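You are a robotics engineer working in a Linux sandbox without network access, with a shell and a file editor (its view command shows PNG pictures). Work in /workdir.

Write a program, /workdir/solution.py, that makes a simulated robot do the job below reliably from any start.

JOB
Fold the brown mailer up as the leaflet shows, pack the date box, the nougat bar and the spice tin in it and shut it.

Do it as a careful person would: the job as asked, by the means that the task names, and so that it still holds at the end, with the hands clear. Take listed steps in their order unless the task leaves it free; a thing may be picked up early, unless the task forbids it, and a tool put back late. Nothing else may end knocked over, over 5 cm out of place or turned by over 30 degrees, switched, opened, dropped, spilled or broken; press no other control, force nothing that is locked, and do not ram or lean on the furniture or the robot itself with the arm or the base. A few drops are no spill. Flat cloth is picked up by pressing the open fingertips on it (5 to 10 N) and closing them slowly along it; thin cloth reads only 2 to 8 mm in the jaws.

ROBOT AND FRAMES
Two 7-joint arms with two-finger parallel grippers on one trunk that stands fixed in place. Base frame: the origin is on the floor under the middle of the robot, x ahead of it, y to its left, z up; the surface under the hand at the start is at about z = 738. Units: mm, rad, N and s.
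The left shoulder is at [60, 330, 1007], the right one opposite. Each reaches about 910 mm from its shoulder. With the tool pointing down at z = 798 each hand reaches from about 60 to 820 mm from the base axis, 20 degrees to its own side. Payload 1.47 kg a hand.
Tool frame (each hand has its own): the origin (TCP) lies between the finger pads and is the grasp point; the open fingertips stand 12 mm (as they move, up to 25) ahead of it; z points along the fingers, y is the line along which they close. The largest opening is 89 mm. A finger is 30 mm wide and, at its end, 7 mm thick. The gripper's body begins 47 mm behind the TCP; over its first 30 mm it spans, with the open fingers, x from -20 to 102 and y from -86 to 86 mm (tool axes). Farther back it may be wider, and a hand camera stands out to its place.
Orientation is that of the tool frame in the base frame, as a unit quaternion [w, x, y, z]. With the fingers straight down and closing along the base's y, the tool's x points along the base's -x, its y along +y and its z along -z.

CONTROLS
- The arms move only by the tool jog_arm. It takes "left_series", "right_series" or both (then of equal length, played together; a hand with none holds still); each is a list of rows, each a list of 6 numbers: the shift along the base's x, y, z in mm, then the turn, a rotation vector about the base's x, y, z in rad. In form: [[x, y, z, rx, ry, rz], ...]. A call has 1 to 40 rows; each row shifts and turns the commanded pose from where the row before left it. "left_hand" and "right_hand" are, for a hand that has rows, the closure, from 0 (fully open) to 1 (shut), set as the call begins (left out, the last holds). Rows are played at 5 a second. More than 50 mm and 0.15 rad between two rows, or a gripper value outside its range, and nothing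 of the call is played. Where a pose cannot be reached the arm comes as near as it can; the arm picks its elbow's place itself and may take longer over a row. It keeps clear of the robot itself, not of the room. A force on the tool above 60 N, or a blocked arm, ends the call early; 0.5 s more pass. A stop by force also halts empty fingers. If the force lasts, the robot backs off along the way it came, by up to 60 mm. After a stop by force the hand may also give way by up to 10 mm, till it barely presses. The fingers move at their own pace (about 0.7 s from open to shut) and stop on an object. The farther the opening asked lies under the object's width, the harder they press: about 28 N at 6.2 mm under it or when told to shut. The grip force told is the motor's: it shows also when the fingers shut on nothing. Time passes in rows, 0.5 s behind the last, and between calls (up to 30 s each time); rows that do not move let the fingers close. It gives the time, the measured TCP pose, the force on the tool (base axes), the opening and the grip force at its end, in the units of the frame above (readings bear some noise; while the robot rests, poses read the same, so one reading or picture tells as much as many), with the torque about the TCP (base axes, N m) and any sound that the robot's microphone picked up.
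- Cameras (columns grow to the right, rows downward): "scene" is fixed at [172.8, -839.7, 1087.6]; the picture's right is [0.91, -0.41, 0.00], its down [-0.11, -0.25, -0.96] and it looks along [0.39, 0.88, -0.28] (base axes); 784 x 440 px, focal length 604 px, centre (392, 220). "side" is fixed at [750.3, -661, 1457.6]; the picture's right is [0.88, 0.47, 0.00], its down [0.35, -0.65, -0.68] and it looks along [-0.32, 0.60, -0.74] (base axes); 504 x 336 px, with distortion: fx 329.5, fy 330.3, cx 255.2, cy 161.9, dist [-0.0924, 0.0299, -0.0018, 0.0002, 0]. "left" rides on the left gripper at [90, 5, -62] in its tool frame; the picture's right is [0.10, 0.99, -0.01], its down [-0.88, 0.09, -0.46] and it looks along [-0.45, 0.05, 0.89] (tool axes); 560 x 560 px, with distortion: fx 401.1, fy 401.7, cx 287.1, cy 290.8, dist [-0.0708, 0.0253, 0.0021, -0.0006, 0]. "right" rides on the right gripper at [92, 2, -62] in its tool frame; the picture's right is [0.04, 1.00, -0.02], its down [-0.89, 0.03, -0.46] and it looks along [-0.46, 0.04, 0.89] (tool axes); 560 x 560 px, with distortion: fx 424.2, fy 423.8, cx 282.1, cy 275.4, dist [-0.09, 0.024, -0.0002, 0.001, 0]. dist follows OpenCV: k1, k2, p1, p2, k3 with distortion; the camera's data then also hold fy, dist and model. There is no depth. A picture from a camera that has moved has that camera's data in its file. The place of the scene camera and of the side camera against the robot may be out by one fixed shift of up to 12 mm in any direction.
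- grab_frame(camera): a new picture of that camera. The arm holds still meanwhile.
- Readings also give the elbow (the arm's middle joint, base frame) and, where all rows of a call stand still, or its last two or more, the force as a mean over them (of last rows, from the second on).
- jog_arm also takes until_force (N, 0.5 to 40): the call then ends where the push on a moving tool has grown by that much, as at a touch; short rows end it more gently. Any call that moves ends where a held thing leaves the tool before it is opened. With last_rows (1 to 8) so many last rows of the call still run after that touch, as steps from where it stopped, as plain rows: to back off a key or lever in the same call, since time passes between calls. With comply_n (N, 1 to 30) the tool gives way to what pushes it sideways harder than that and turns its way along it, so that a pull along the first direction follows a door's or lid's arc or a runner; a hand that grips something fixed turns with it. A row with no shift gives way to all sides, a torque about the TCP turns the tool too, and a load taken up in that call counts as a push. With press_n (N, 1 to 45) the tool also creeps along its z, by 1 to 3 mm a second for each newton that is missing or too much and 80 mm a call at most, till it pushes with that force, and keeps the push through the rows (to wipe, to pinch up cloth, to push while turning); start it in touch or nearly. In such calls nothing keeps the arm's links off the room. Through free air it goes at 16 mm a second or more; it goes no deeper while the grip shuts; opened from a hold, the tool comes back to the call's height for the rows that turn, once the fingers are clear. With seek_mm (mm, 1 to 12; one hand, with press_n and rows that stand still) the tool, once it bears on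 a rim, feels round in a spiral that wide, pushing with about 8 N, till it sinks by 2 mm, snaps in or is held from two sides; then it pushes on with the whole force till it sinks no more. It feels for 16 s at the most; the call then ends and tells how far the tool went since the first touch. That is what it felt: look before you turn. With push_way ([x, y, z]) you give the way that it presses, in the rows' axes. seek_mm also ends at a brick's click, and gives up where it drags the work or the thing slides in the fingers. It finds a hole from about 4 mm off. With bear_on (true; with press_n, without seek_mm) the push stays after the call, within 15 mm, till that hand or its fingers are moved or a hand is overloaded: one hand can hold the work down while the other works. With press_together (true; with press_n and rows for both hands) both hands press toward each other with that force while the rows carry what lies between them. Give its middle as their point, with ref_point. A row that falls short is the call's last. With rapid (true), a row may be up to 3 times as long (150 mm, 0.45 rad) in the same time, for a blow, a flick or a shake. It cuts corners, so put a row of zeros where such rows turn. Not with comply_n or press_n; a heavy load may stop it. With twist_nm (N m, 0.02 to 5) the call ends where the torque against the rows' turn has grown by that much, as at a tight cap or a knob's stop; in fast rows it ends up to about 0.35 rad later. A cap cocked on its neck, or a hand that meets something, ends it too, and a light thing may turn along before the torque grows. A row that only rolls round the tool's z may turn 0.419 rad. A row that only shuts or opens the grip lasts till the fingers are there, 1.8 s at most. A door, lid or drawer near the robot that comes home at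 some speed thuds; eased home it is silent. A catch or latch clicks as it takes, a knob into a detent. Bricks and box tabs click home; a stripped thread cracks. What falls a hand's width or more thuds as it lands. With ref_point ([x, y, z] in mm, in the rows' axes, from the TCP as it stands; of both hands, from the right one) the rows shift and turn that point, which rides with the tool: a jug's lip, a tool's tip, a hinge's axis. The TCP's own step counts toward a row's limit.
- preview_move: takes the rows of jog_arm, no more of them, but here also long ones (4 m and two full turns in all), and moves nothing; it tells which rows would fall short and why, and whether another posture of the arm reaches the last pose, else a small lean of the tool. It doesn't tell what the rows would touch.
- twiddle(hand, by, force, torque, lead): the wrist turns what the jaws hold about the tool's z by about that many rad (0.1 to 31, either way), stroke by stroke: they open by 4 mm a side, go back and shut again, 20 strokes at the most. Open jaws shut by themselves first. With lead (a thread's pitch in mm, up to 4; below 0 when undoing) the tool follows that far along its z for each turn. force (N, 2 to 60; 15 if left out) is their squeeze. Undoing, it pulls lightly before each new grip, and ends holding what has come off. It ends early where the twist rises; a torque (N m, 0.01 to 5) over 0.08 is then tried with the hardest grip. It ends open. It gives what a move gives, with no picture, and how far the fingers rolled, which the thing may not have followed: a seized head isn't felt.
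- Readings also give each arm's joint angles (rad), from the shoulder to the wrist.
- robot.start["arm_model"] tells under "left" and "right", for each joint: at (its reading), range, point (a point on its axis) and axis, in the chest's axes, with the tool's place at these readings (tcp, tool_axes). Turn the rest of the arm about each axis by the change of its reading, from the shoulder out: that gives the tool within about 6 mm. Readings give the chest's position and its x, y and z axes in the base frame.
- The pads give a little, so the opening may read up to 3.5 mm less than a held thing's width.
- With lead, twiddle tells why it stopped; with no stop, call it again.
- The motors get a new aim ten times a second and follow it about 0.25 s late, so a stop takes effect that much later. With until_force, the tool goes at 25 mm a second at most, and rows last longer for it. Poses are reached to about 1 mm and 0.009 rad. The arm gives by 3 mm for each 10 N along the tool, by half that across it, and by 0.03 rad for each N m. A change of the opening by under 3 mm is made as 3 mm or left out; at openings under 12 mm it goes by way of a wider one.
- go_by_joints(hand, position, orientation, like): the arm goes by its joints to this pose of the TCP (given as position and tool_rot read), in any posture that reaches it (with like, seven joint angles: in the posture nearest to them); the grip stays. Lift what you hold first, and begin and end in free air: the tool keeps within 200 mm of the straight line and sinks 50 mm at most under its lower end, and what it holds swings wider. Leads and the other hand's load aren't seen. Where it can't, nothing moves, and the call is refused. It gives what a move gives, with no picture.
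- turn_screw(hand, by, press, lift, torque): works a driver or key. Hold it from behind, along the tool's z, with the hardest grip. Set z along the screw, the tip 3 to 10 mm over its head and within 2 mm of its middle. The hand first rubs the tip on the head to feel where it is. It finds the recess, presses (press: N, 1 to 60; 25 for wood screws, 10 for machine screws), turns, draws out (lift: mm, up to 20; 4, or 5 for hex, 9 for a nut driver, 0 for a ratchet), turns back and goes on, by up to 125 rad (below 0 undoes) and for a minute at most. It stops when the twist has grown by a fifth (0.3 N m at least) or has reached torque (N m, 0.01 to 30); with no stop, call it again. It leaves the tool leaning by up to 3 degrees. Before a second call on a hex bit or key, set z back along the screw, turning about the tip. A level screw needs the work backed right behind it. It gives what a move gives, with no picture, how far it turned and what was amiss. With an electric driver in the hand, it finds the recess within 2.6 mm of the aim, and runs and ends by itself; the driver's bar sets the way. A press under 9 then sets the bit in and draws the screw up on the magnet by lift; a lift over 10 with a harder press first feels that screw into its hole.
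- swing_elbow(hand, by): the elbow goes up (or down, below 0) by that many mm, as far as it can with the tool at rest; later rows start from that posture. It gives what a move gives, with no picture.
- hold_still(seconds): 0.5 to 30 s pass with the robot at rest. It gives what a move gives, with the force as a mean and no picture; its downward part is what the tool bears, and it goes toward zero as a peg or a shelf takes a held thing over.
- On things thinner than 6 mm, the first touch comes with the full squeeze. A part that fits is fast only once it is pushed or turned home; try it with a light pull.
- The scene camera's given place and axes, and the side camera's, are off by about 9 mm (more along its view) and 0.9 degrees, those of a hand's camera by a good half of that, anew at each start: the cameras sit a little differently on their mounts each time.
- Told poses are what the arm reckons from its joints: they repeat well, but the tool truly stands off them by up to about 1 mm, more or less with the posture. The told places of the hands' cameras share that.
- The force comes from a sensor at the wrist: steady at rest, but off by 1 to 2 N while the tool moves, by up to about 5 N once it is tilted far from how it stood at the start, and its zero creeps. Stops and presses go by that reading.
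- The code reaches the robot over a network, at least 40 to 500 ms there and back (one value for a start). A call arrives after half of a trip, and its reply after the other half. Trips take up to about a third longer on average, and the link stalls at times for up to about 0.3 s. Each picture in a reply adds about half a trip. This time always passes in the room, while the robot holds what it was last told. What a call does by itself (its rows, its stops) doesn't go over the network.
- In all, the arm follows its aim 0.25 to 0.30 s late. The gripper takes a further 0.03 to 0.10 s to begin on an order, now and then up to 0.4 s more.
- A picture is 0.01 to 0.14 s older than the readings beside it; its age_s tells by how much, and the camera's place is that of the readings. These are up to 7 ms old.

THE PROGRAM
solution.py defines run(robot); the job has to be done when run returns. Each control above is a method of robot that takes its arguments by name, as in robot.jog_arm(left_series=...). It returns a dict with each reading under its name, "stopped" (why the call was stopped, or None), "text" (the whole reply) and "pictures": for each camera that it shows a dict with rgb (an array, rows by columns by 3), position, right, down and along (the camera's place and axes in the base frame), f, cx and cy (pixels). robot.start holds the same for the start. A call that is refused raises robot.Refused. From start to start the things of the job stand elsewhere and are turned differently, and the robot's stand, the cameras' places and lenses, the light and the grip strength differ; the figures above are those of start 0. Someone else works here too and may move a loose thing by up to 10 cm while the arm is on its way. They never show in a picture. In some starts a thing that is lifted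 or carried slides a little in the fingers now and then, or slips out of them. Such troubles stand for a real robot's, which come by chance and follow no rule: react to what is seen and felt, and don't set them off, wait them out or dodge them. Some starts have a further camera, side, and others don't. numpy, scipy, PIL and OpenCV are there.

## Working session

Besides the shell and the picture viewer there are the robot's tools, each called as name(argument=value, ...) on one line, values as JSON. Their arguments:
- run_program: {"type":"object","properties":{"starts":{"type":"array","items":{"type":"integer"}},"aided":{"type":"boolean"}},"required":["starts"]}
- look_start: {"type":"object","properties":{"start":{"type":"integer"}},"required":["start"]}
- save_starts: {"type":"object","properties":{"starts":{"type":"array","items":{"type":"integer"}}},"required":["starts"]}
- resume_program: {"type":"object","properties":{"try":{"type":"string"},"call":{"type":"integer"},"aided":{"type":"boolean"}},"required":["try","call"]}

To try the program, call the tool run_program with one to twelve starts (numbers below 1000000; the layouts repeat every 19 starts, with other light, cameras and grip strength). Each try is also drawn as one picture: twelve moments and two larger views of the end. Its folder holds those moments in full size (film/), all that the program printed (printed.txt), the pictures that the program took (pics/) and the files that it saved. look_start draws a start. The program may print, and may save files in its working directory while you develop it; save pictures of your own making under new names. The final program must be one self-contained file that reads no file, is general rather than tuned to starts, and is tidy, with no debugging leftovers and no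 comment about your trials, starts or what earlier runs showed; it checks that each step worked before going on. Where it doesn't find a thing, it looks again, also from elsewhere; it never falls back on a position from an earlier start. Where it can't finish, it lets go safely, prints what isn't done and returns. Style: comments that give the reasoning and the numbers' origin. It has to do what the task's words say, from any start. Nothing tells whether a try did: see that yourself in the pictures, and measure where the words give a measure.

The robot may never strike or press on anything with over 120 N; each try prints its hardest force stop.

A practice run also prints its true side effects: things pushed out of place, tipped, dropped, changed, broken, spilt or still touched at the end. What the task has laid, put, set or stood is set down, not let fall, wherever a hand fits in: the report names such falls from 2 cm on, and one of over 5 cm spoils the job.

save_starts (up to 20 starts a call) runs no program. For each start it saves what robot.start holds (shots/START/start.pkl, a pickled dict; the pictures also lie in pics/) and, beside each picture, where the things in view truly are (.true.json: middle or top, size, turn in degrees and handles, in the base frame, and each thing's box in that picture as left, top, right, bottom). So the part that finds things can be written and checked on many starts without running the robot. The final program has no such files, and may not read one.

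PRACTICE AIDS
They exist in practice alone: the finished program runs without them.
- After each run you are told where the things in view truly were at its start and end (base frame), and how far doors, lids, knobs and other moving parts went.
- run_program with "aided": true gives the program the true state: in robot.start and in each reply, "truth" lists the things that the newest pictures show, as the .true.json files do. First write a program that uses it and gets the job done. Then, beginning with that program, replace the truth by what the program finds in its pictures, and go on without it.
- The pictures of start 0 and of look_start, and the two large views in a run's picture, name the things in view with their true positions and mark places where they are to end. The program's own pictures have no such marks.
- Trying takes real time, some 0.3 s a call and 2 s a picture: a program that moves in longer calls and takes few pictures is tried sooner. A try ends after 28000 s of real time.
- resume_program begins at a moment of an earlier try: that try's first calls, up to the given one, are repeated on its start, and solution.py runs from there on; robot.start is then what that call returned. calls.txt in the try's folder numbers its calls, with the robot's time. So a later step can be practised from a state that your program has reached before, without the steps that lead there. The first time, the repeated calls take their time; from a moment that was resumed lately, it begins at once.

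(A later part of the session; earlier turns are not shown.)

View /workdir/tmp/m.png

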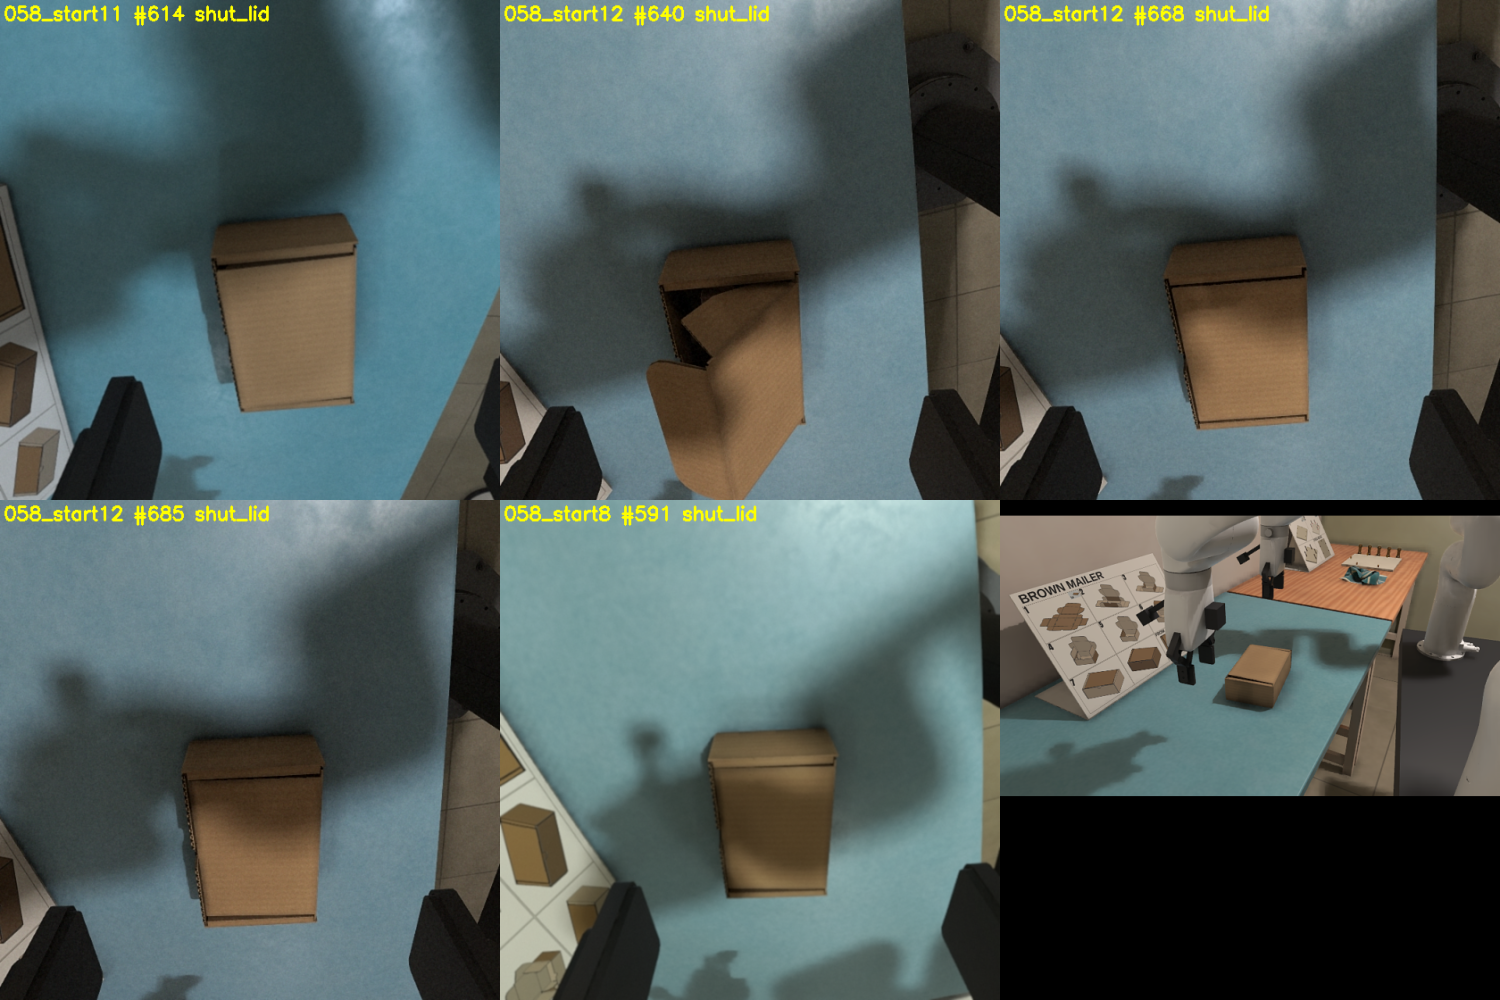

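```bash
cd /workdir && cat src/g_run.py
```

```text
# ---------------------------------------------------------------------------------------------
# Packing and shutting

AT_THE_BACK = 22.0   # with the date box's middle behind this y, the nougat bar fits before it


def seen_in_box(bench, hand, name):
    """Where a good lies in the box, as its y; told by its colour from above. Card in the box's
    shade can pass for orange, so of the tin only what is far warmer than card counts."""
    bench.look(hand, view=np.add(ABOVE, (20 * bench.tries, 0, 0, 20 * bench.tries)))
    picture = bench.picture(hand)
    grid = np.array(list(product(range(-80, 81), range(-54, 55), [CARD + GOODS_HEIGHT])))
    points = bench.mailer.to_base(grid)
    coloured = picture.sample(picture.coloured[name], points) > 0.5
    if name == "spice tin":
        warmth = picture.sample(picture.warmth, points)
        coloured &= warmth > np.median(warmth) + 0.55
    if coloured.sum() < COLOUR_SHARE[name] * np.prod(GOODS[name]):
        raise Setback(f"the {name} doesn't show in the box")
    return np.percentile(grid[coloured, 1], [3, 97]).mean()


def push_back(bench, hand):
    """The wide knuckles let the date box down only in the middle of the box. Fingers that open
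    between it and the front wall then push it to the back, without pushing the box about."""
    def fingers(y, z, lean, opening):
        return bench.at(hand, 0, y, z, 90, (0, lean), opening)

    bench.go(hand, [fingers(-30, z, 8, 0) for z in (190, 75, 75)] + [fingers(-37, 30, 8, 0)], 0)
    if bench.go(hand, fingers(-37, 15, 8, 0), until_force=5) and bench.where(hand)[2] > 19:
        bench.hands.lift(hand, 160)   # the fingers came down on it
        return
    for opening, lean in ((14, 4), (35, 0)):
        bench.go(hand, [fingers(opening / 2 - 34 - lean / 2, 15, lean, opening)] * 2, opening)
    bench.go(hand, [fingers(-16, z, 0, 26) for z in (15, 190)], 26)


def slid(bench, hand, name):
    """How far a long good has slid toward the hand's camera, which sees that end's lower edge."""
    if name == "spice tin":
        return 0.0
    good, picture = bench.goods[name], bench.picture(hand)
    tcp, axes = tool_frame(bench.hands.measured(hand))
    foot = np.array(list(product(range(20, 90), (-8, 0, 8), [tip_reach(good.width) + GRIP_Z])))
    coloured = picture.sample(picture.coloured[name], tcp + foot @ axes.T) > 0.5
    return np.clip(foot[coloured, 0].max() - good.length / 2, -20, 20) if coloured.any() else 0.0


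def seat(bench, name):
    """The y and the height for a good. The date box lies at the back, the nougat bar before it
    and the tin on top of the two, all clear of the flaps that come down inside the walls. If the
    date box has stayed in front, the nougat bar goes on it and the tin behind it."""
    if name == "date box":
        return -3, CARD
    dates = bench.packed["date box"]
    if name == "nougat bar":
        return (-19, CARD) if dates > AT_THE_BACK else (np.clip(dates, -25, 12), CARD + GOODS_HEIGHT)
    return (12, CARD + GOODS_HEIGHT) if dates > AT_THE_BACK else (26, CARD)


def put_in(bench, name):
    y, floor = seat(bench, name)
    with picked_up(bench, name) as hand:
        lifted = bench.hands.aim[hand]
        turn = 0 if name == "spice tin" else np.copysign(90, SIDE[hand] * lifted[3])
        fingers = partial(bench.at, hand, turn=turn, opening=bench.goods[name].width)
        bench.look(OTHER[hand], view=AFAR)
        carry(bench, hand, [raised(lifted, bench.table + CARRY_Z - lifted[2]),
                            fingers(220, -15, CARRY_Z), fingers(0, -15, CARRY_Z)], 120)
        bench.look(OTHER[hand], view=AFAR)
        place = fingers(0, y, floor + GRIP_Z, point=(slid(bench, hand, name), 0, 0))
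        bench.go(hand, raised(place, 30), speed=60)
        # Jaws that open by more than 5 mm across the box wedge themselves in it.
        put_down(bench, hand, place, GOODS_HEIGHT + 2, 4.0 if turn else 9.0)
    bench.go(hand, [raised(place, 75), fingers(20, -30, 200)], speed=100)
    bench.rest(OTHER[hand])
    return hand


def pack(bench, name):
    hand = "left"
    if bench.tries or bench.goods[name] is None:
        with suppress(Setback):   # a good that has fallen into the box doesn't show on the table
            bench.survey()
        bench.let_go()
    if bench.goods[name] is not None:
        hand = put_in(bench, name)
    y = seen_in_box(bench, hand, name)
    for _ in range(2):
        if name == "date box" and y <= AT_THE_BACK:
            push_back(bench, hand)
            y = seen_in_box(bench, hand, name)
    bench.rest(hand)
    bench.packed[name] = y
    del bench.goods[name]


def on_lid(bench, angle, along, opening, lean=0.0, off=0.0):
    """The right hand's rear fingertip on the lid, which is open by angle, this far along from
    its crease."""
    c, s = cos_sin(angle)
    off += CARD / 2
    return bench.at("right", 0, WALL_Y - along * c + off * s, HINGE_Z + along * s + off * c,
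                    90, (0, lean), opening, (0, -opening / 2, 0))


def tuck_in(bench, wide):
    """The right hand goes astride the ridge of the lid, which is open by the angle wide. Its rear
    finger brings the lid down, and its front finger bends the tuck flap in past the front wall."""
    rear = partial(on_lid, bench)

    def behind(angle, off=0.0):
        return rear(angle, np.interp(angle, [38, 70], [93, 85]), FULL,
                    np.interp(angle, [70, 120], [0, 25]), off)

    def straddle(angle, tuck):
        """So deep over the ridge that the front fingertip bends the tuck flap to this angle."""
        (c, s), (flap_c, flap_s) = cos_sin(angle), cos_sin(tuck - angle)
        depth = (56 - 1.5 / s - 1.5 / flap_s) / (c / s + flap_c / flap_s)
        return rear(angle, LID - (depth + 1.5 * c) / s, 56)

    clear = rear(max(wide, 90), 105, FULL) - rear(max(wide, 90), 0, FULL)
    bench.go("right", [bench.at("right", 150, 60, 260, 90), behind(wide, 15) + clear,
                       behind(wide, 15)], FULL)
    bench.go("right", [behind(angle) for angle in np.linspace(wide, 38, 10)], speed=60)
    bench.go("right", [rear(38, 93, 56)] * 2, 56)
    bench.go("right", [straddle(38, tuck) for tuck in range(60, 121, 10)])
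    bench.go("right", [straddle(angle, min(120, angle + 90)) for angle in (34, 30, 26, 22, 19)])
    bench.go("right", [rear(15, 65, 56), rear(10, 78, 56), rear(5, 92, 56)])
    for opening in (38, 20, 0):
        bench.go("right", rear(4, 92, opening), opening, speed=20)


def shut_lid(bench):
    """The left hand lies on a side wall and holds the box, and the right one shuts the lid."""
    bench.look("right", "lid")
    bench.go("left", [bench.at("left", 220, -30, 130, 0, (20, 0))]
             + [bench.at("left", x, -2, z, -90, (82, 0), 50, (-HALF_FINGER, 0, 0))
                for x, z in ((130, 80), (86, 66))], 50)
    bench.hands.bear_down("left", 30)
    wide = 90 - bench.look("right", "lid")
    if wide > 20:
        tuck_in(bench, wide)
    else:
        bench.go("right", [raised(on_lid(bench, wide, 92, 0), by) for by in (90, 10)], 0)
    bench.go("right", on_lid(bench, -6, 92, 0), speed=10, until_force=20)
    down = bench.where("right")[2] < RIM + 4
    bench.hands.lift("left", 30)
    bench.let_go()
    bench.mailer.folds.update({"lid": 90, "tuck": 90})
    if bench.look("right", "lid") < 83 or not down:
        raise Setback("the lid doesn't stay down")
    bench.let_go()


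# ---------------------------------------------------------------------------------------------
# The job

STEPS = [("find the things", find_things),
         ("lay the blank out", lay_out),
         ("measure the blank", calibrate),
         ("lift the front wall's edge", lift_front),
         ("lift the lid's edge", lift_lid),
         ("fold up the front and the back wall", fold_walls),
         ("fold in the right ears", partial(fold_ears, hand="right")),
         ("fold in the left ears", partial(fold_ears, hand="left")),
         ("raise the left outer wall", partial(start_side_wall, hand="left")),
         ("fold the right side wall", partial(fold_side_wall, hand="right", hold=hold_upright)),
         ("fold the left side wall", partial(fold_side_wall, hand="left", hold=pinch_wall)),
         ("fold the tuck flap and the left wing", fold_left_flaps),
         ("fold the right wing and lean the lid back", fold_right_flaps),
         *((f"pack the {name}", partial(pack, name=name)) for name in GOODS),
         ("shut the lid", shut_lid)]


def run(robot):
    bench = Bench(robot)
    for number, (task, step) in enumerate(STEPS):
        for bench.tries in range(4):
            try:
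                step(bench)
                break
            except (Setback, robot.Refused) as setback:
                print(f"Setback while trying to {task}: {setback}")
                bench.let_go()
        else:
            print("Not done:", "; ".join(task for task, _ in STEPS[number:]))
            return
    print("The mailer is folded, packed and shut.")
```

```bash
cd /workdir && cat src/a_model.py src/c_hands.py
```

```text
"""Fold the brown mailer, pack the date box, the nougat bar and the spice tin, and shut it.

The flat blank is slid to a spot between the arms, lid toward the robot, so that each hand has
one side of it. From then on one hand holds the mailer while the other folds, in the leaflet's
order: front and back wall, ears, outer side walls, inner side walls, the lid's flaps. Then the
goods go in and the lid is shut. Card springs back, so a flap that has to stand by itself is bent
well past its place and held there for some seconds.

Mailer frame: the origin is under the middle of the bottom, x runs along the long side, y toward
the lid and z up. Lengths are in mm, angles in degrees, forces in N.
"""
import re
from collections import namedtuple
from contextlib import contextmanager, suppress
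from copy import deepcopy
from functools import partial
from itertools import product

import cv2
import numpy as np
from scipy.ndimage import binary_closing, distance_transform_edt, map_coordinates, uniform_filter1d
from scipy.optimize import least_squares
from scipy.spatial.transform import Rotation

HANDS = ("left", "right")
SIDE = {"left": 1, "right": -1}
OTHER = {"left": "right", "right": "left"}


class Setback(Exception):
    """A step did not work; it can be tried again after a new look."""


def rotation(vector):
    return Rotation.from_rotvec(vector, degrees=True).as_matrix()


def cos_sin(angle):
    return np.cos(np.radians(angle)), np.sin(np.radians(angle))


def nearest(angle, to, period=360):
    """The angle, shifted by whole periods to lie as near as it can to another."""
    return to + (angle - to + period / 2) % period - period / 2


def rectangle(x0, x1, y0, y1):
    return [(x0, y0), (x1, y0), (x1, y1), (x0, y1)]


# ---------------------------------------------------------------------------------------------
# The mailer

# Measures of the die cut. The creases lie in the middle of the card's thickness.
CARD = 3.0
WALL_Y = 56.5        # creases of the front and the back wall
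WALL = 59.0          # height of the front wall
EAR_X = 87.3         # creases of the ears, and the middle of a finished side wall
SIDE_X = 90.7        # creases of the outer side walls
WING_X = 79.5        # creases of the lid's wings
HINGE_Z = 59.4       # height of the lid's crease when the back wall stands
LID = 110.0          # from the lid's crease to that of the tuck flap
RIM = 61.0           # height of the finished box
PIVOT = np.array([0.0, 49.0, 0.0])   # middle of the smallest circle (235 mm) round the blank

Panel = namedtuple("Panel", "parent hinge axis outline")


def die_cut():
    """The blank's panels, parents first. Left and right are those of the hand on that side."""
    tuck = [(75, 224.3), (75, 254.5), (72, 265.5), (64, 273.5), (53, 276.5)]
    ear = [(87.5, 59.5), (136, 59.7), (140, 64), (140, 97.5), (115, 111.5), (87.5, 113.3)]
    wing = [(79.5, 117.5), (87, 119), (95, 123), (104, 130), (115, 143), (128.5, 164),
            (128.5, 200.5), (79.5, 217.5)]
    panels = {
        "bottom": (None, (0, 0), (0, 0), rectangle(-SIDE_X, SIDE_X, -WALL_Y, WALL_Y)),
        "front": ("bottom", (0, -WALL_Y), (-1, 0), rectangle(-EAR_X, EAR_X, -115.5, -WALL_Y)),
        "back": ("bottom", (0, WALL_Y), (1, 0), rectangle(-EAR_X, EAR_X, WALL_Y, 114.4)),
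        "lid": ("back", (0, 114.4), (1, 0), rectangle(-WING_X, WING_X, 114.4, 224.3)),
        "tuck": ("lid", (0, 224.3), (1, 0), tuck + [(-x, y) for x, y in tuck[::-1]]),
    }
    for hand, sign in SIDE.items():
        for name, parent, x, outline in (
                ("front ear", "front", EAR_X, [(x, -y) for x, y in ear]),
                ("back ear", "back", EAR_X, ear),
                ("wing", "lid", WING_X, wing),
                ("outer", "bottom", SIDE_X, rectangle(SIDE_X, 148.8, -58.5, 58.5)),
                ("top", f"{hand} outer", 148.8, rectangle(148.8, 155.6, -54.5, 54.5)),
                ("inner", f"{hand} top", 155.6,
                 [(155.6, -54.5), (212.5, -51), (212.5, 51), (155.6, 54.5)])):
            panels[f"{hand} {name}"] = (parent, (sign * x, 0), (0, -sign),
                                        np.multiply(outline, (sign, 1)))
    return {name: Panel(parent, np.r_[hinge, 0.0], np.r_[axis, 0.0], np.array(outline, float))
            for name, (parent, hinge, axis, outline) in panels.items()}


PANELS = die_cut()
NAMES = list(PANELS)


def edge_samples(spacing=6.0):
    """Points along all edges of the flat panels: panel number, point, way along, way outward."""
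    samples = []
    for number, panel in enumerate(PANELS.values()):
        corners = np.c_[panel.outline, np.zeros(len(panel.outline))]
        for a, b in zip(corners, np.roll(corners, -1, 0)):
            length = np.linalg.norm(b - a)
            along = (b - a) / length
            outward = np.cross(along, (0, 0, 1))
            outward *= np.sign(outward @ (a - corners.mean(0)))
            count = max(1, round(length / spacing))
            samples += [(number, a + (b - a) * (k + 0.5) / count, along, outward)
                        for k in range(count)]
    return [np.array(column) for column in zip(*samples)]


EDGES = edge_samples()
Silhouette = namedtuple("Silhouette", "panel flat points outward")


class Mailer:
    """Where the mailer is believed to be, and how far each of its creases is folded."""

    def __init__(self, origin, yaw):
        self.origin = np.array(origin, float)
        self.yaw = yaw
        self.folds = dict.fromkeys(PANELS, 0.0)

    def to_base(self, points):
        return np.asarray(points) @ rotation((0, 0, self.yaw)).T + self.origin

    def from_base(self, points):
        return (np.asarray(points) - self.origin) @ rotation((0, 0, self.yaw))

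    def frames(self):
        """For each panel, the turn and the shift that take it from the flat blank to its place."""
        frames = {None: (rotation((0, 0, self.yaw)), self.origin + (0, 0, CARD / 2))}
        creases = rotation([panel.axis * self.folds[name] for name, panel in PANELS.items()])
        for (name, panel), crease in zip(PANELS.items(), creases):
            turn, shift = frames[panel.parent]
            frames[name] = (turn @ crease, shift + turn @ (panel.hinge - crease @ panel.hinge))
        return [np.array(column) for column in zip(*(frames[name] for name in PANELS))]

    def silhouette(self, eye):
        """The edge points that a camera at eye sees against the background."""
        panel, flat, along, outward = EDGES
        turns, shifts = self.frames()
        turn = turns[panel]
        points = np.einsum("nij,nj->ni", turn, flat) + shifts[panel]
        across = np.cross(np.einsum("nij,nj->ni", turn, along), points - eye)
        across /= np.linalg.norm(across, axis=1, keepdims=True)
        across *= np.where(np.einsum("nij,nj,ni->n", turn, outward, across) < 0, -1, 1)[:, None]
        # Of the card's two faces, the one that sticks out farther makes the silhouette.
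        face = np.sign(np.sum(turn[:, :, 2] * across, axis=1, keepdims=True)) * CARD / 2
        points += face * turn[:, :, 2]
        free = np.ones(len(points), bool)
        for gap in (1.0, 4.0, 7.0):
            rays = points + gap * across - eye
            for other, other_turn, shift in zip(PANELS.values(), turns, shifts):
                start, way = (eye - shift) @ other_turn, rays @ other_turn
                hit = start[:2] - way[:, :2] * start[2] / (way[:, 2:] + 1e-9)
                sides = np.roll(other.outline, -1, 0) - other.outline
                offset = hit[:, None] - other.outline
                left_of = sides[:, 0] * offset[..., 1] > sides[:, 1] * offset[..., 0]
                free &= left_of.any(1) & ~left_of.all(1)
        return Silhouette(panel[free], (flat + face * (0, 0, 1))[free], points[free], across[free])


# ---------------------------------------------------------------------------------------------
# Moving

SHOULDER = {"left": np.array([60.0, 330, 1007]), "right": np.array([60.0, -330, 1007])}
FULL = 88.7          # the largest opening
HALF_FINGER = 15.0   # half a finger's width
PAD = 6.5            # a fingertip's thickness; from 8 mm behind the tip on it is twice that
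OUT_OF_REACH = "a pose is out of reach"


def tip_reach(opening):
    """How far the fingertips stand ahead of the TCP. The fingers swing on 55 mm links, which
    gives 12 mm when they are open and 24.4 mm when they are shut."""
    return np.sqrt(55.0 ** 2 - (opening / 2 - 9) ** 2) - 29.9


def pose(x, y, z, turn=0.0, lean=(0.0, 0.0), opening=0.0, point=(0.0, 0.0, 0.0)):
    """A hand's pose as nine numbers that can be blended.

    x, y, z is where a point of the fingers is; point gives that point in the tool's axes, from
    the middle between the fingertips at this opening. The fingers point down with the camera
    toward the bearing turn; then the wrist is leaned toward +x and +y by lean."""
    return np.array([x, y, z, turn, *lean, point[0], point[1], point[2] + tip_reach(opening)])


def tool_frame(p):
    axes = rotation((-p[5], p[4], 0)) @ rotation((0, 0, p[3])) @ np.diag([1.0, -1, -1])
    return p[:3] - axes @ p[6:], axes


def turn_and_lean(axes, near):
    """The reverse of tool_frame; of the turns that are 360 apart, the one nearest to near."""
    up = -axes[:, 2]
    level = np.hypot(up[0], up[1])
    lean = np.degrees(np.arctan2(level, up[2])) * up[:2] / max(level, 1e-9)
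    camera = rotation((lean[1], -lean[0], 0)) @ axes[:, 0]
    return nearest(np.degrees(np.arctan2(camera[1], camera[0])), near), lean


def raised(p, by):
    return p + by * np.eye(9)[2]


def bearing(hand, place):
    """From the shoulder to a place. With the camera turned this way the wrist is mid-range."""
    return np.degrees(np.arctan2(place[1] - SHOULDER[hand][1], place[0] - SHOULDER[hand][0]))


def stretch(hand, p):
    """From the shoulder to the wrist joint, which the arm model has 247 mm behind the TCP and
    76 mm beside the tool's axis. The straight arm spans 644 mm."""
    tcp, axes = tool_frame(p)
    x, y, z = (SHOULDER[hand] - tcp) @ axes
    return np.hypot(np.hypot(x, y) - 76, z + 247)


class Hands:
    """Both arms, moved along paths of poses in the base frame."""

    def __init__(self, robot):
        self.robot = robot
        self.reading = robot.start
        self.clicks = dict.fromkeys(HANDS, 0)   # heard while that hand moved
        # jog_arm takes steps from the commanded pose, so that pose is tracked here.
        self.aim = {hand: pose(0, 0, 0) for hand in HANDS}
        for hand in HANDS:
            self.resync(hand)

    def force(self, hand):
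        return np.array(self.reading[f"{hand}_wrist_force"], float)

    def opening(self, hand):
        return self.reading[f"{hand}_gripper_width"]

    def squeeze(self, hand):
        return self.reading[f"{hand}_finger_force"]

    def measured(self, hand):
        """The measured pose, for the same point of the fingers as the last aim."""
        w, x, y, z = self.reading[f"{hand}_tool_rot"]
        axes = Rotation.from_quat([x, y, z, w]).as_matrix()
        tcp = np.array(self.reading[f"{hand}_position"], float)
        # The last joint tells how far the wrist is wound, which the orientation alone doesn't.
        wound = SIDE[hand] * np.degrees(self.reading[f"{hand}_joint angles"][6])
        turn, lean = turn_and_lean(axes, bearing(hand, tcp) + wound)
        point = self.aim[hand][6:]
        return np.r_[tcp + axes @ point, turn, lean, point]

    def resync(self, hand):
        self.aim[hand] = self.measured(hand)

    def go_by_joints(self, hand, p, like):
        tcp, axes = tool_frame(p)
        x, y, z, w = Rotation.from_matrix(axes).as_quat().tolist()
        self.reading = self.robot.go_by_joints(hand=hand, position=tcp.tolist(),
                                               orientation=[w, x, y, z], like=like)
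        self.resync(hand)

    def move(self, paths, openings=None, speed=150, **options):
        """Take each hand through its poses, at speed (mm/s) at most. True if a touch ended it."""
        track = {hand: [self.aim[hand]] for hand in paths}
        for goals in zip(*(np.atleast_2d(path) for path in paths.values())):
            # Rows are played at 5 a second and may turn by 8.6 degrees.
            legs = [(poses[-1], goal) for poses, goal in zip(track.values(), goals)]
            rows = max(max(np.linalg.norm(tool_frame(b)[0] - tool_frame(a)[0]) / (speed / 5),
                           (abs(b[3] - a[3]) + np.linalg.norm(b[4:6] - a[4:6])) / 8.2, 1)
                       for a, b in legs)
            for poses, (a, b) in zip(track.values(), legs):
                poses += list(np.linspace(a, b, int(np.ceil(rows)) + 1)[1:])
        for hand, opening in (openings or {}).items():
            options[f"{hand}_hand"] = float(np.clip(1 - opening / FULL, 0, 1))
        ahead = {hand: poses[1:] for hand, poses in track.items()}
        stops = 0
        while any(ahead.values()):
            part = {hand: poses[:40] for hand, poses in ahead.items()}
            stopped = self.play(part, options)
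            done = 40
            if stopped:
                if "as was asked" in stopped:
                    return True
                misses = sum(np.linalg.norm((np.array(poses) - self.aim[hand])[:, :6], axis=1)
                             for hand, poses in part.items())
                done = int(misses.argmin())
                stops += 1
                # A path goes on past a pose that was nearly reached. It also goes on when a
                # "held thing" is lost, as that is told too when card slides off a finger that
                # only pushed it; whoever carries something checks the grip.
                nearly = stopped == OUT_OF_REACH and self.shortfall() < 8
                if stops > 8 or not (nearly or "held thing left" in stopped):
                    raise Setback(stopped)
                done += nearly
            ahead = {hand: poses[done:] for hand, poses in ahead.items()}
        return False

    def play(self, part, options):
        """One call of jog_arm, a row for each pose. Gives why it ended early, or None."""
        series = {}
        for hand, poses in part.items():
            frames = [tool_frame(p) for p in [self.aim[hand]] + poses]
            series[f"{hand}_series"] = [
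                np.r_[tcp - last_tcp, Rotation.from_matrix(axes @ last_axes.T).as_rotvec()].tolist()
                for (last_tcp, last_axes), (tcp, axes) in zip(frames, frames[1:])]
        self.reading = self.robot.jog_arm(**series, **options)
        stopped = self.reading["stopped"]
        if "out of reach" in self.reading["text"]:
            stopped = OUT_OF_REACH
        for hand, poses in part.items():
            self.clicks[hand] += self.reading["text"].count("click")
            self.aim[hand] = poses[-1]
            if stopped:
                self.resync(hand)
        return stopped

    def shortfall(self):
        told = re.findall(r"short by ([\d.]+) mm", self.reading["text"])
        return max(map(float, told), default=np.inf)

    def grip(self, hand, opening):
        self.move({hand: [self.aim[hand]] * 2}, {hand: opening})
        return self.opening(hand)

    def give(self, hand):
        """The way in which an arm yields to a push from below: for each mm upward, 0.55 mm away
        from its shoulder if the hand points down, and less if it lies level."""
        slant = np.interp(tool_frame(self.aim[hand])[1][2, 2], [-0.8, 0], [0.55, 0.1])
        return np.r_[np.multiply(slant, cos_sin(bearing(hand, self.aim[hand]))), 1]

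    def bear_down(self, hand, force):
        """Press down, and keep pressing until this hand is moved again. The press goes straight
        against the arm's give, which would otherwise drag the work along."""
        way = -self.give(hand) / np.linalg.norm(self.give(hand))
        self.move({hand: [self.aim[hand]] * 5}, press_n=float(-force * way[2]),
                  push_way=way.tolist(), bear_on=True)

    def ease_off(self, hand, opening):
        """End a press the way it came. The arm has yielded by about 1 mm for each 2 N."""
        self.resync(hand)
        back = self.give(hand) * max(self.force(hand)[2], 0) / 2
        self.move({hand: [self.aim[hand] + np.r_[back, np.zeros(6)]] * 2}, {hand: opening})

    def lift(self, hand, by, way=(0, 0, 1)):
        """A press has shifted the commanded pose, so that is read anew in free air."""
        self.move({hand: [self.aim[hand] + by * np.r_[way, np.zeros(6)]] * 2})
        self.resync(hand)

    def wait(self, seconds):
        self.reading = self.robot.hold_still(seconds=seconds)
```

```bash
cd /workdir && cat src/d_bench.py; cat dev/xp.py
```

```text
# ---------------------------------------------------------------------------------------------
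# The work place

# Both hands reach all round the mailer when its bottom lies here with the lid toward the robot.
SPOT = np.array([520.0, 0.0, 0.0])
SPOT_YAW = 90.0

# Places and turns, in the mailer's frame, from which a hand looks at it.
ABOVE = (40, 0, 245, 0)
BESIDE = (150, 0, 245, 90)
AFAR = (210, 0, 245, 90)


class Bench:
    """What is known of the mailer and the goods, and moves in the mailer's frame."""

    def __init__(self, robot):
        self.robot = robot
        self.hands = Hands(robot)
        self.mailer = Mailer(SPOT + (0, 0, 738), SPOT_YAW)   # only the middle of the first search
        self.mounts = {hand: np.zeros(6) for hand in HANDS}
        self.goods = dict.fromkeys(GOODS)   # those still to be packed, and where they were seen
        self.packed = {}                    # y in the mailer's frame of those that are in it
        self.overview = []
        self.tries = 0                      # how often the present step has failed

    @property
    def table(self):
        return self.mailer.origin[2]

    def at(self, hand, x, y, z, turn=0.0, lean=(0.0, 0.0), opening=0.0, point=(0.0, 0.0, 0.0)):
        """A pose in the mailer's frame, mirrored for the right hand, so that +x is always that
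        hand's own side. At turn 0 its camera is toward the front, at 90 outward."""
        side, yaw = SIDE[hand], self.mailer.yaw
        return pose(*self.mailer.to_base((side * x, y, z)), yaw - 90 + side * turn,
                    (rotation((0, 0, yaw)) @ (side * lean[0], lean[1], 0))[:2], opening,
                    (point[0], side * point[1], point[2]))

    def where(self, hand):
        """The measured place of the fingers, mirrored like the poses of at."""
        return self.mailer.from_base(self.hands.measured(hand)[:3]) * (SIDE[hand], 1, 1)

    def go(self, hand, path, opening=None, **options):
        openings = None if opening is None else {hand: opening}
        return self.hands.move({hand: path}, openings, **options)

    def resting(self, hand):
        middle = np.clip(self.mailer.origin[1], -100, 100)
        return pose(SPOT[0] + 30, middle + SIDE[hand] * 230, self.table + 150)

    def rest(self, *hands):
        self.hands.move({hand: self.resting(hand) for hand in hands}, speed=200)

    def picture(self, hand):
        return Picture(self.robot.grab_frame(camera=hand)["pictures"][hand], self.mounts[hand])

    def view(self, poses):
        """Pictures from these poses. Two still rows let the lagging arms come to rest."""
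        self.hands.move({hand: [p] * 3 for hand, p in poses.items()}, dict.fromkeys(poses, FULL),
                        speed=220)
        return [self.picture(hand) for hand in poses]

    def look(self, hand, crease=None, view=BESIDE):
        """Find the mailer anew, if need be from further places. Gives that crease's angle."""
        for shift in ((0, 0, 0, 0), (10, -40, 40, 0), (40, 30, 70, 0)):
            pictures = self.view({hand: self.at(hand, *np.add(view, shift))})
            guesses = [deepcopy(self.mailer) for _ in range(2)]
            search_mailer(guesses[1], pictures, (120, 120), 40)   # in case it was moved
            shares = []
            for guess in guesses:
                if crease:
                    fit_mailer(guess, pictures)
                    scan_crease(guess, *pictures, crease)
                loose = [wall for wall in ("front", "back") if 5 < guess.folds[wall] < 89]
                shares.append(fit_mailer(guess, pictures, loose))
            best = int(shares[1] > shares[0] + 0.1)
            if shares[best] > 0.3:
                self.mailer = guesses[best]
                return self.mailer.folds.get(crease)
        raise Setback("the mailer doesn't show as it should")

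    def survey(self, blank=False):
        """Find the goods, and if asked the flat blank, from high above. Whatever doesn't show
        from the first places is looked for from further ones."""
        self.overview = []
        for places in (((520, 450), (520, 170)), ((350, 380), (640, 330))):
            for x, y in places:
                self.overview += self.view({hand: pose(x, side * y, self.table + 390, side * 90)
                                            for hand, side in SIDE.items()})
            missing = []
            if blank:
                self.mailer = Mailer(SPOT + (0, 0, self.table), SPOT_YAW)
                search_mailer(self.mailer, self.overview, (200, 340), 180)
                if fit_mailer(self.mailer, self.overview, tolerance=8) < 0.3:
                    missing.append("mailer")
            self.goods = {name: find_good(name, self.overview, self.table) for name in self.goods}
            missing += [name for name, good in self.goods.items() if good is None]
            if not missing:
                return
        raise Setback(f"not found: {', '.join(missing)}")

    def bare(self, places):
        """Whether the bare table showed at these places in the last survey."""
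        points = np.insert(places, 2, self.table, axis=-1)
        return np.any([picture.sample(picture.blue, points) > 0.5 for picture in self.overview], 0)

    def free(self, hand):
        """Open a hand and draw it off: upward, or backward if it lies nearly level."""
        self.hands.ease_off(hand, self.hands.opening(hand) + 18)
        back = -tool_frame(self.hands.aim[hand])[1][:, 2]
        self.hands.lift(hand, 90, back if back[2] < 0.75 else (0, 0, 1))

    def let_go(self):
        """Free the hands that are down at the work, and take both aside. The one that presses
        harder goes last, so that the other can't lift the mailer."""
        paths = {}
        for hand in sorted(HANDS, key=lambda hand: self.hands.force(hand)[2]):
            rest = self.resting(hand)
            _, y, z = self.hands.measured(hand)[:3] - rest[:3]
            if z < (80 if SIDE[hand] * y < -30 else -10):
                with suppress(Setback):
                    self.free(hand)
            p = self.hands.aim[hand]
            paths[hand] = [np.r_[p[0], rest[1], max(p[2], rest[2]), p[3:]], rest]
        with suppress(Setback):
            self.hands.move(paths, speed=200)


# ---- experiment helpers
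def tr(b,tag='',cams=('scene',),keys=('outer','top','inner','ear','front wall','back wall')):
    b.robot.T={}
    for c in cams:
        try: b.robot.grab_frame(camera=c)
        except Exception as e: _log('no',c)
    T=b.robot.T; _log('@%d'%b.robot.n,tag,_f(_truepose(T) or [],1),' '.join('%s=%.1f'%(_AB(n),T['brown mailer '+t]['now']) for n,t in _TN.items() if 'brown mailer '+t in T and any(k in t for k in keys)))
def place(b,x,y,z,yaw): b.mailer.origin[:]=x,y,z; b.mailer.yaw=yaw
def only(f): STEPS[:]=[('x',f)]*(_DEV.get('first',0)+1); _DEV['tries']=1
```

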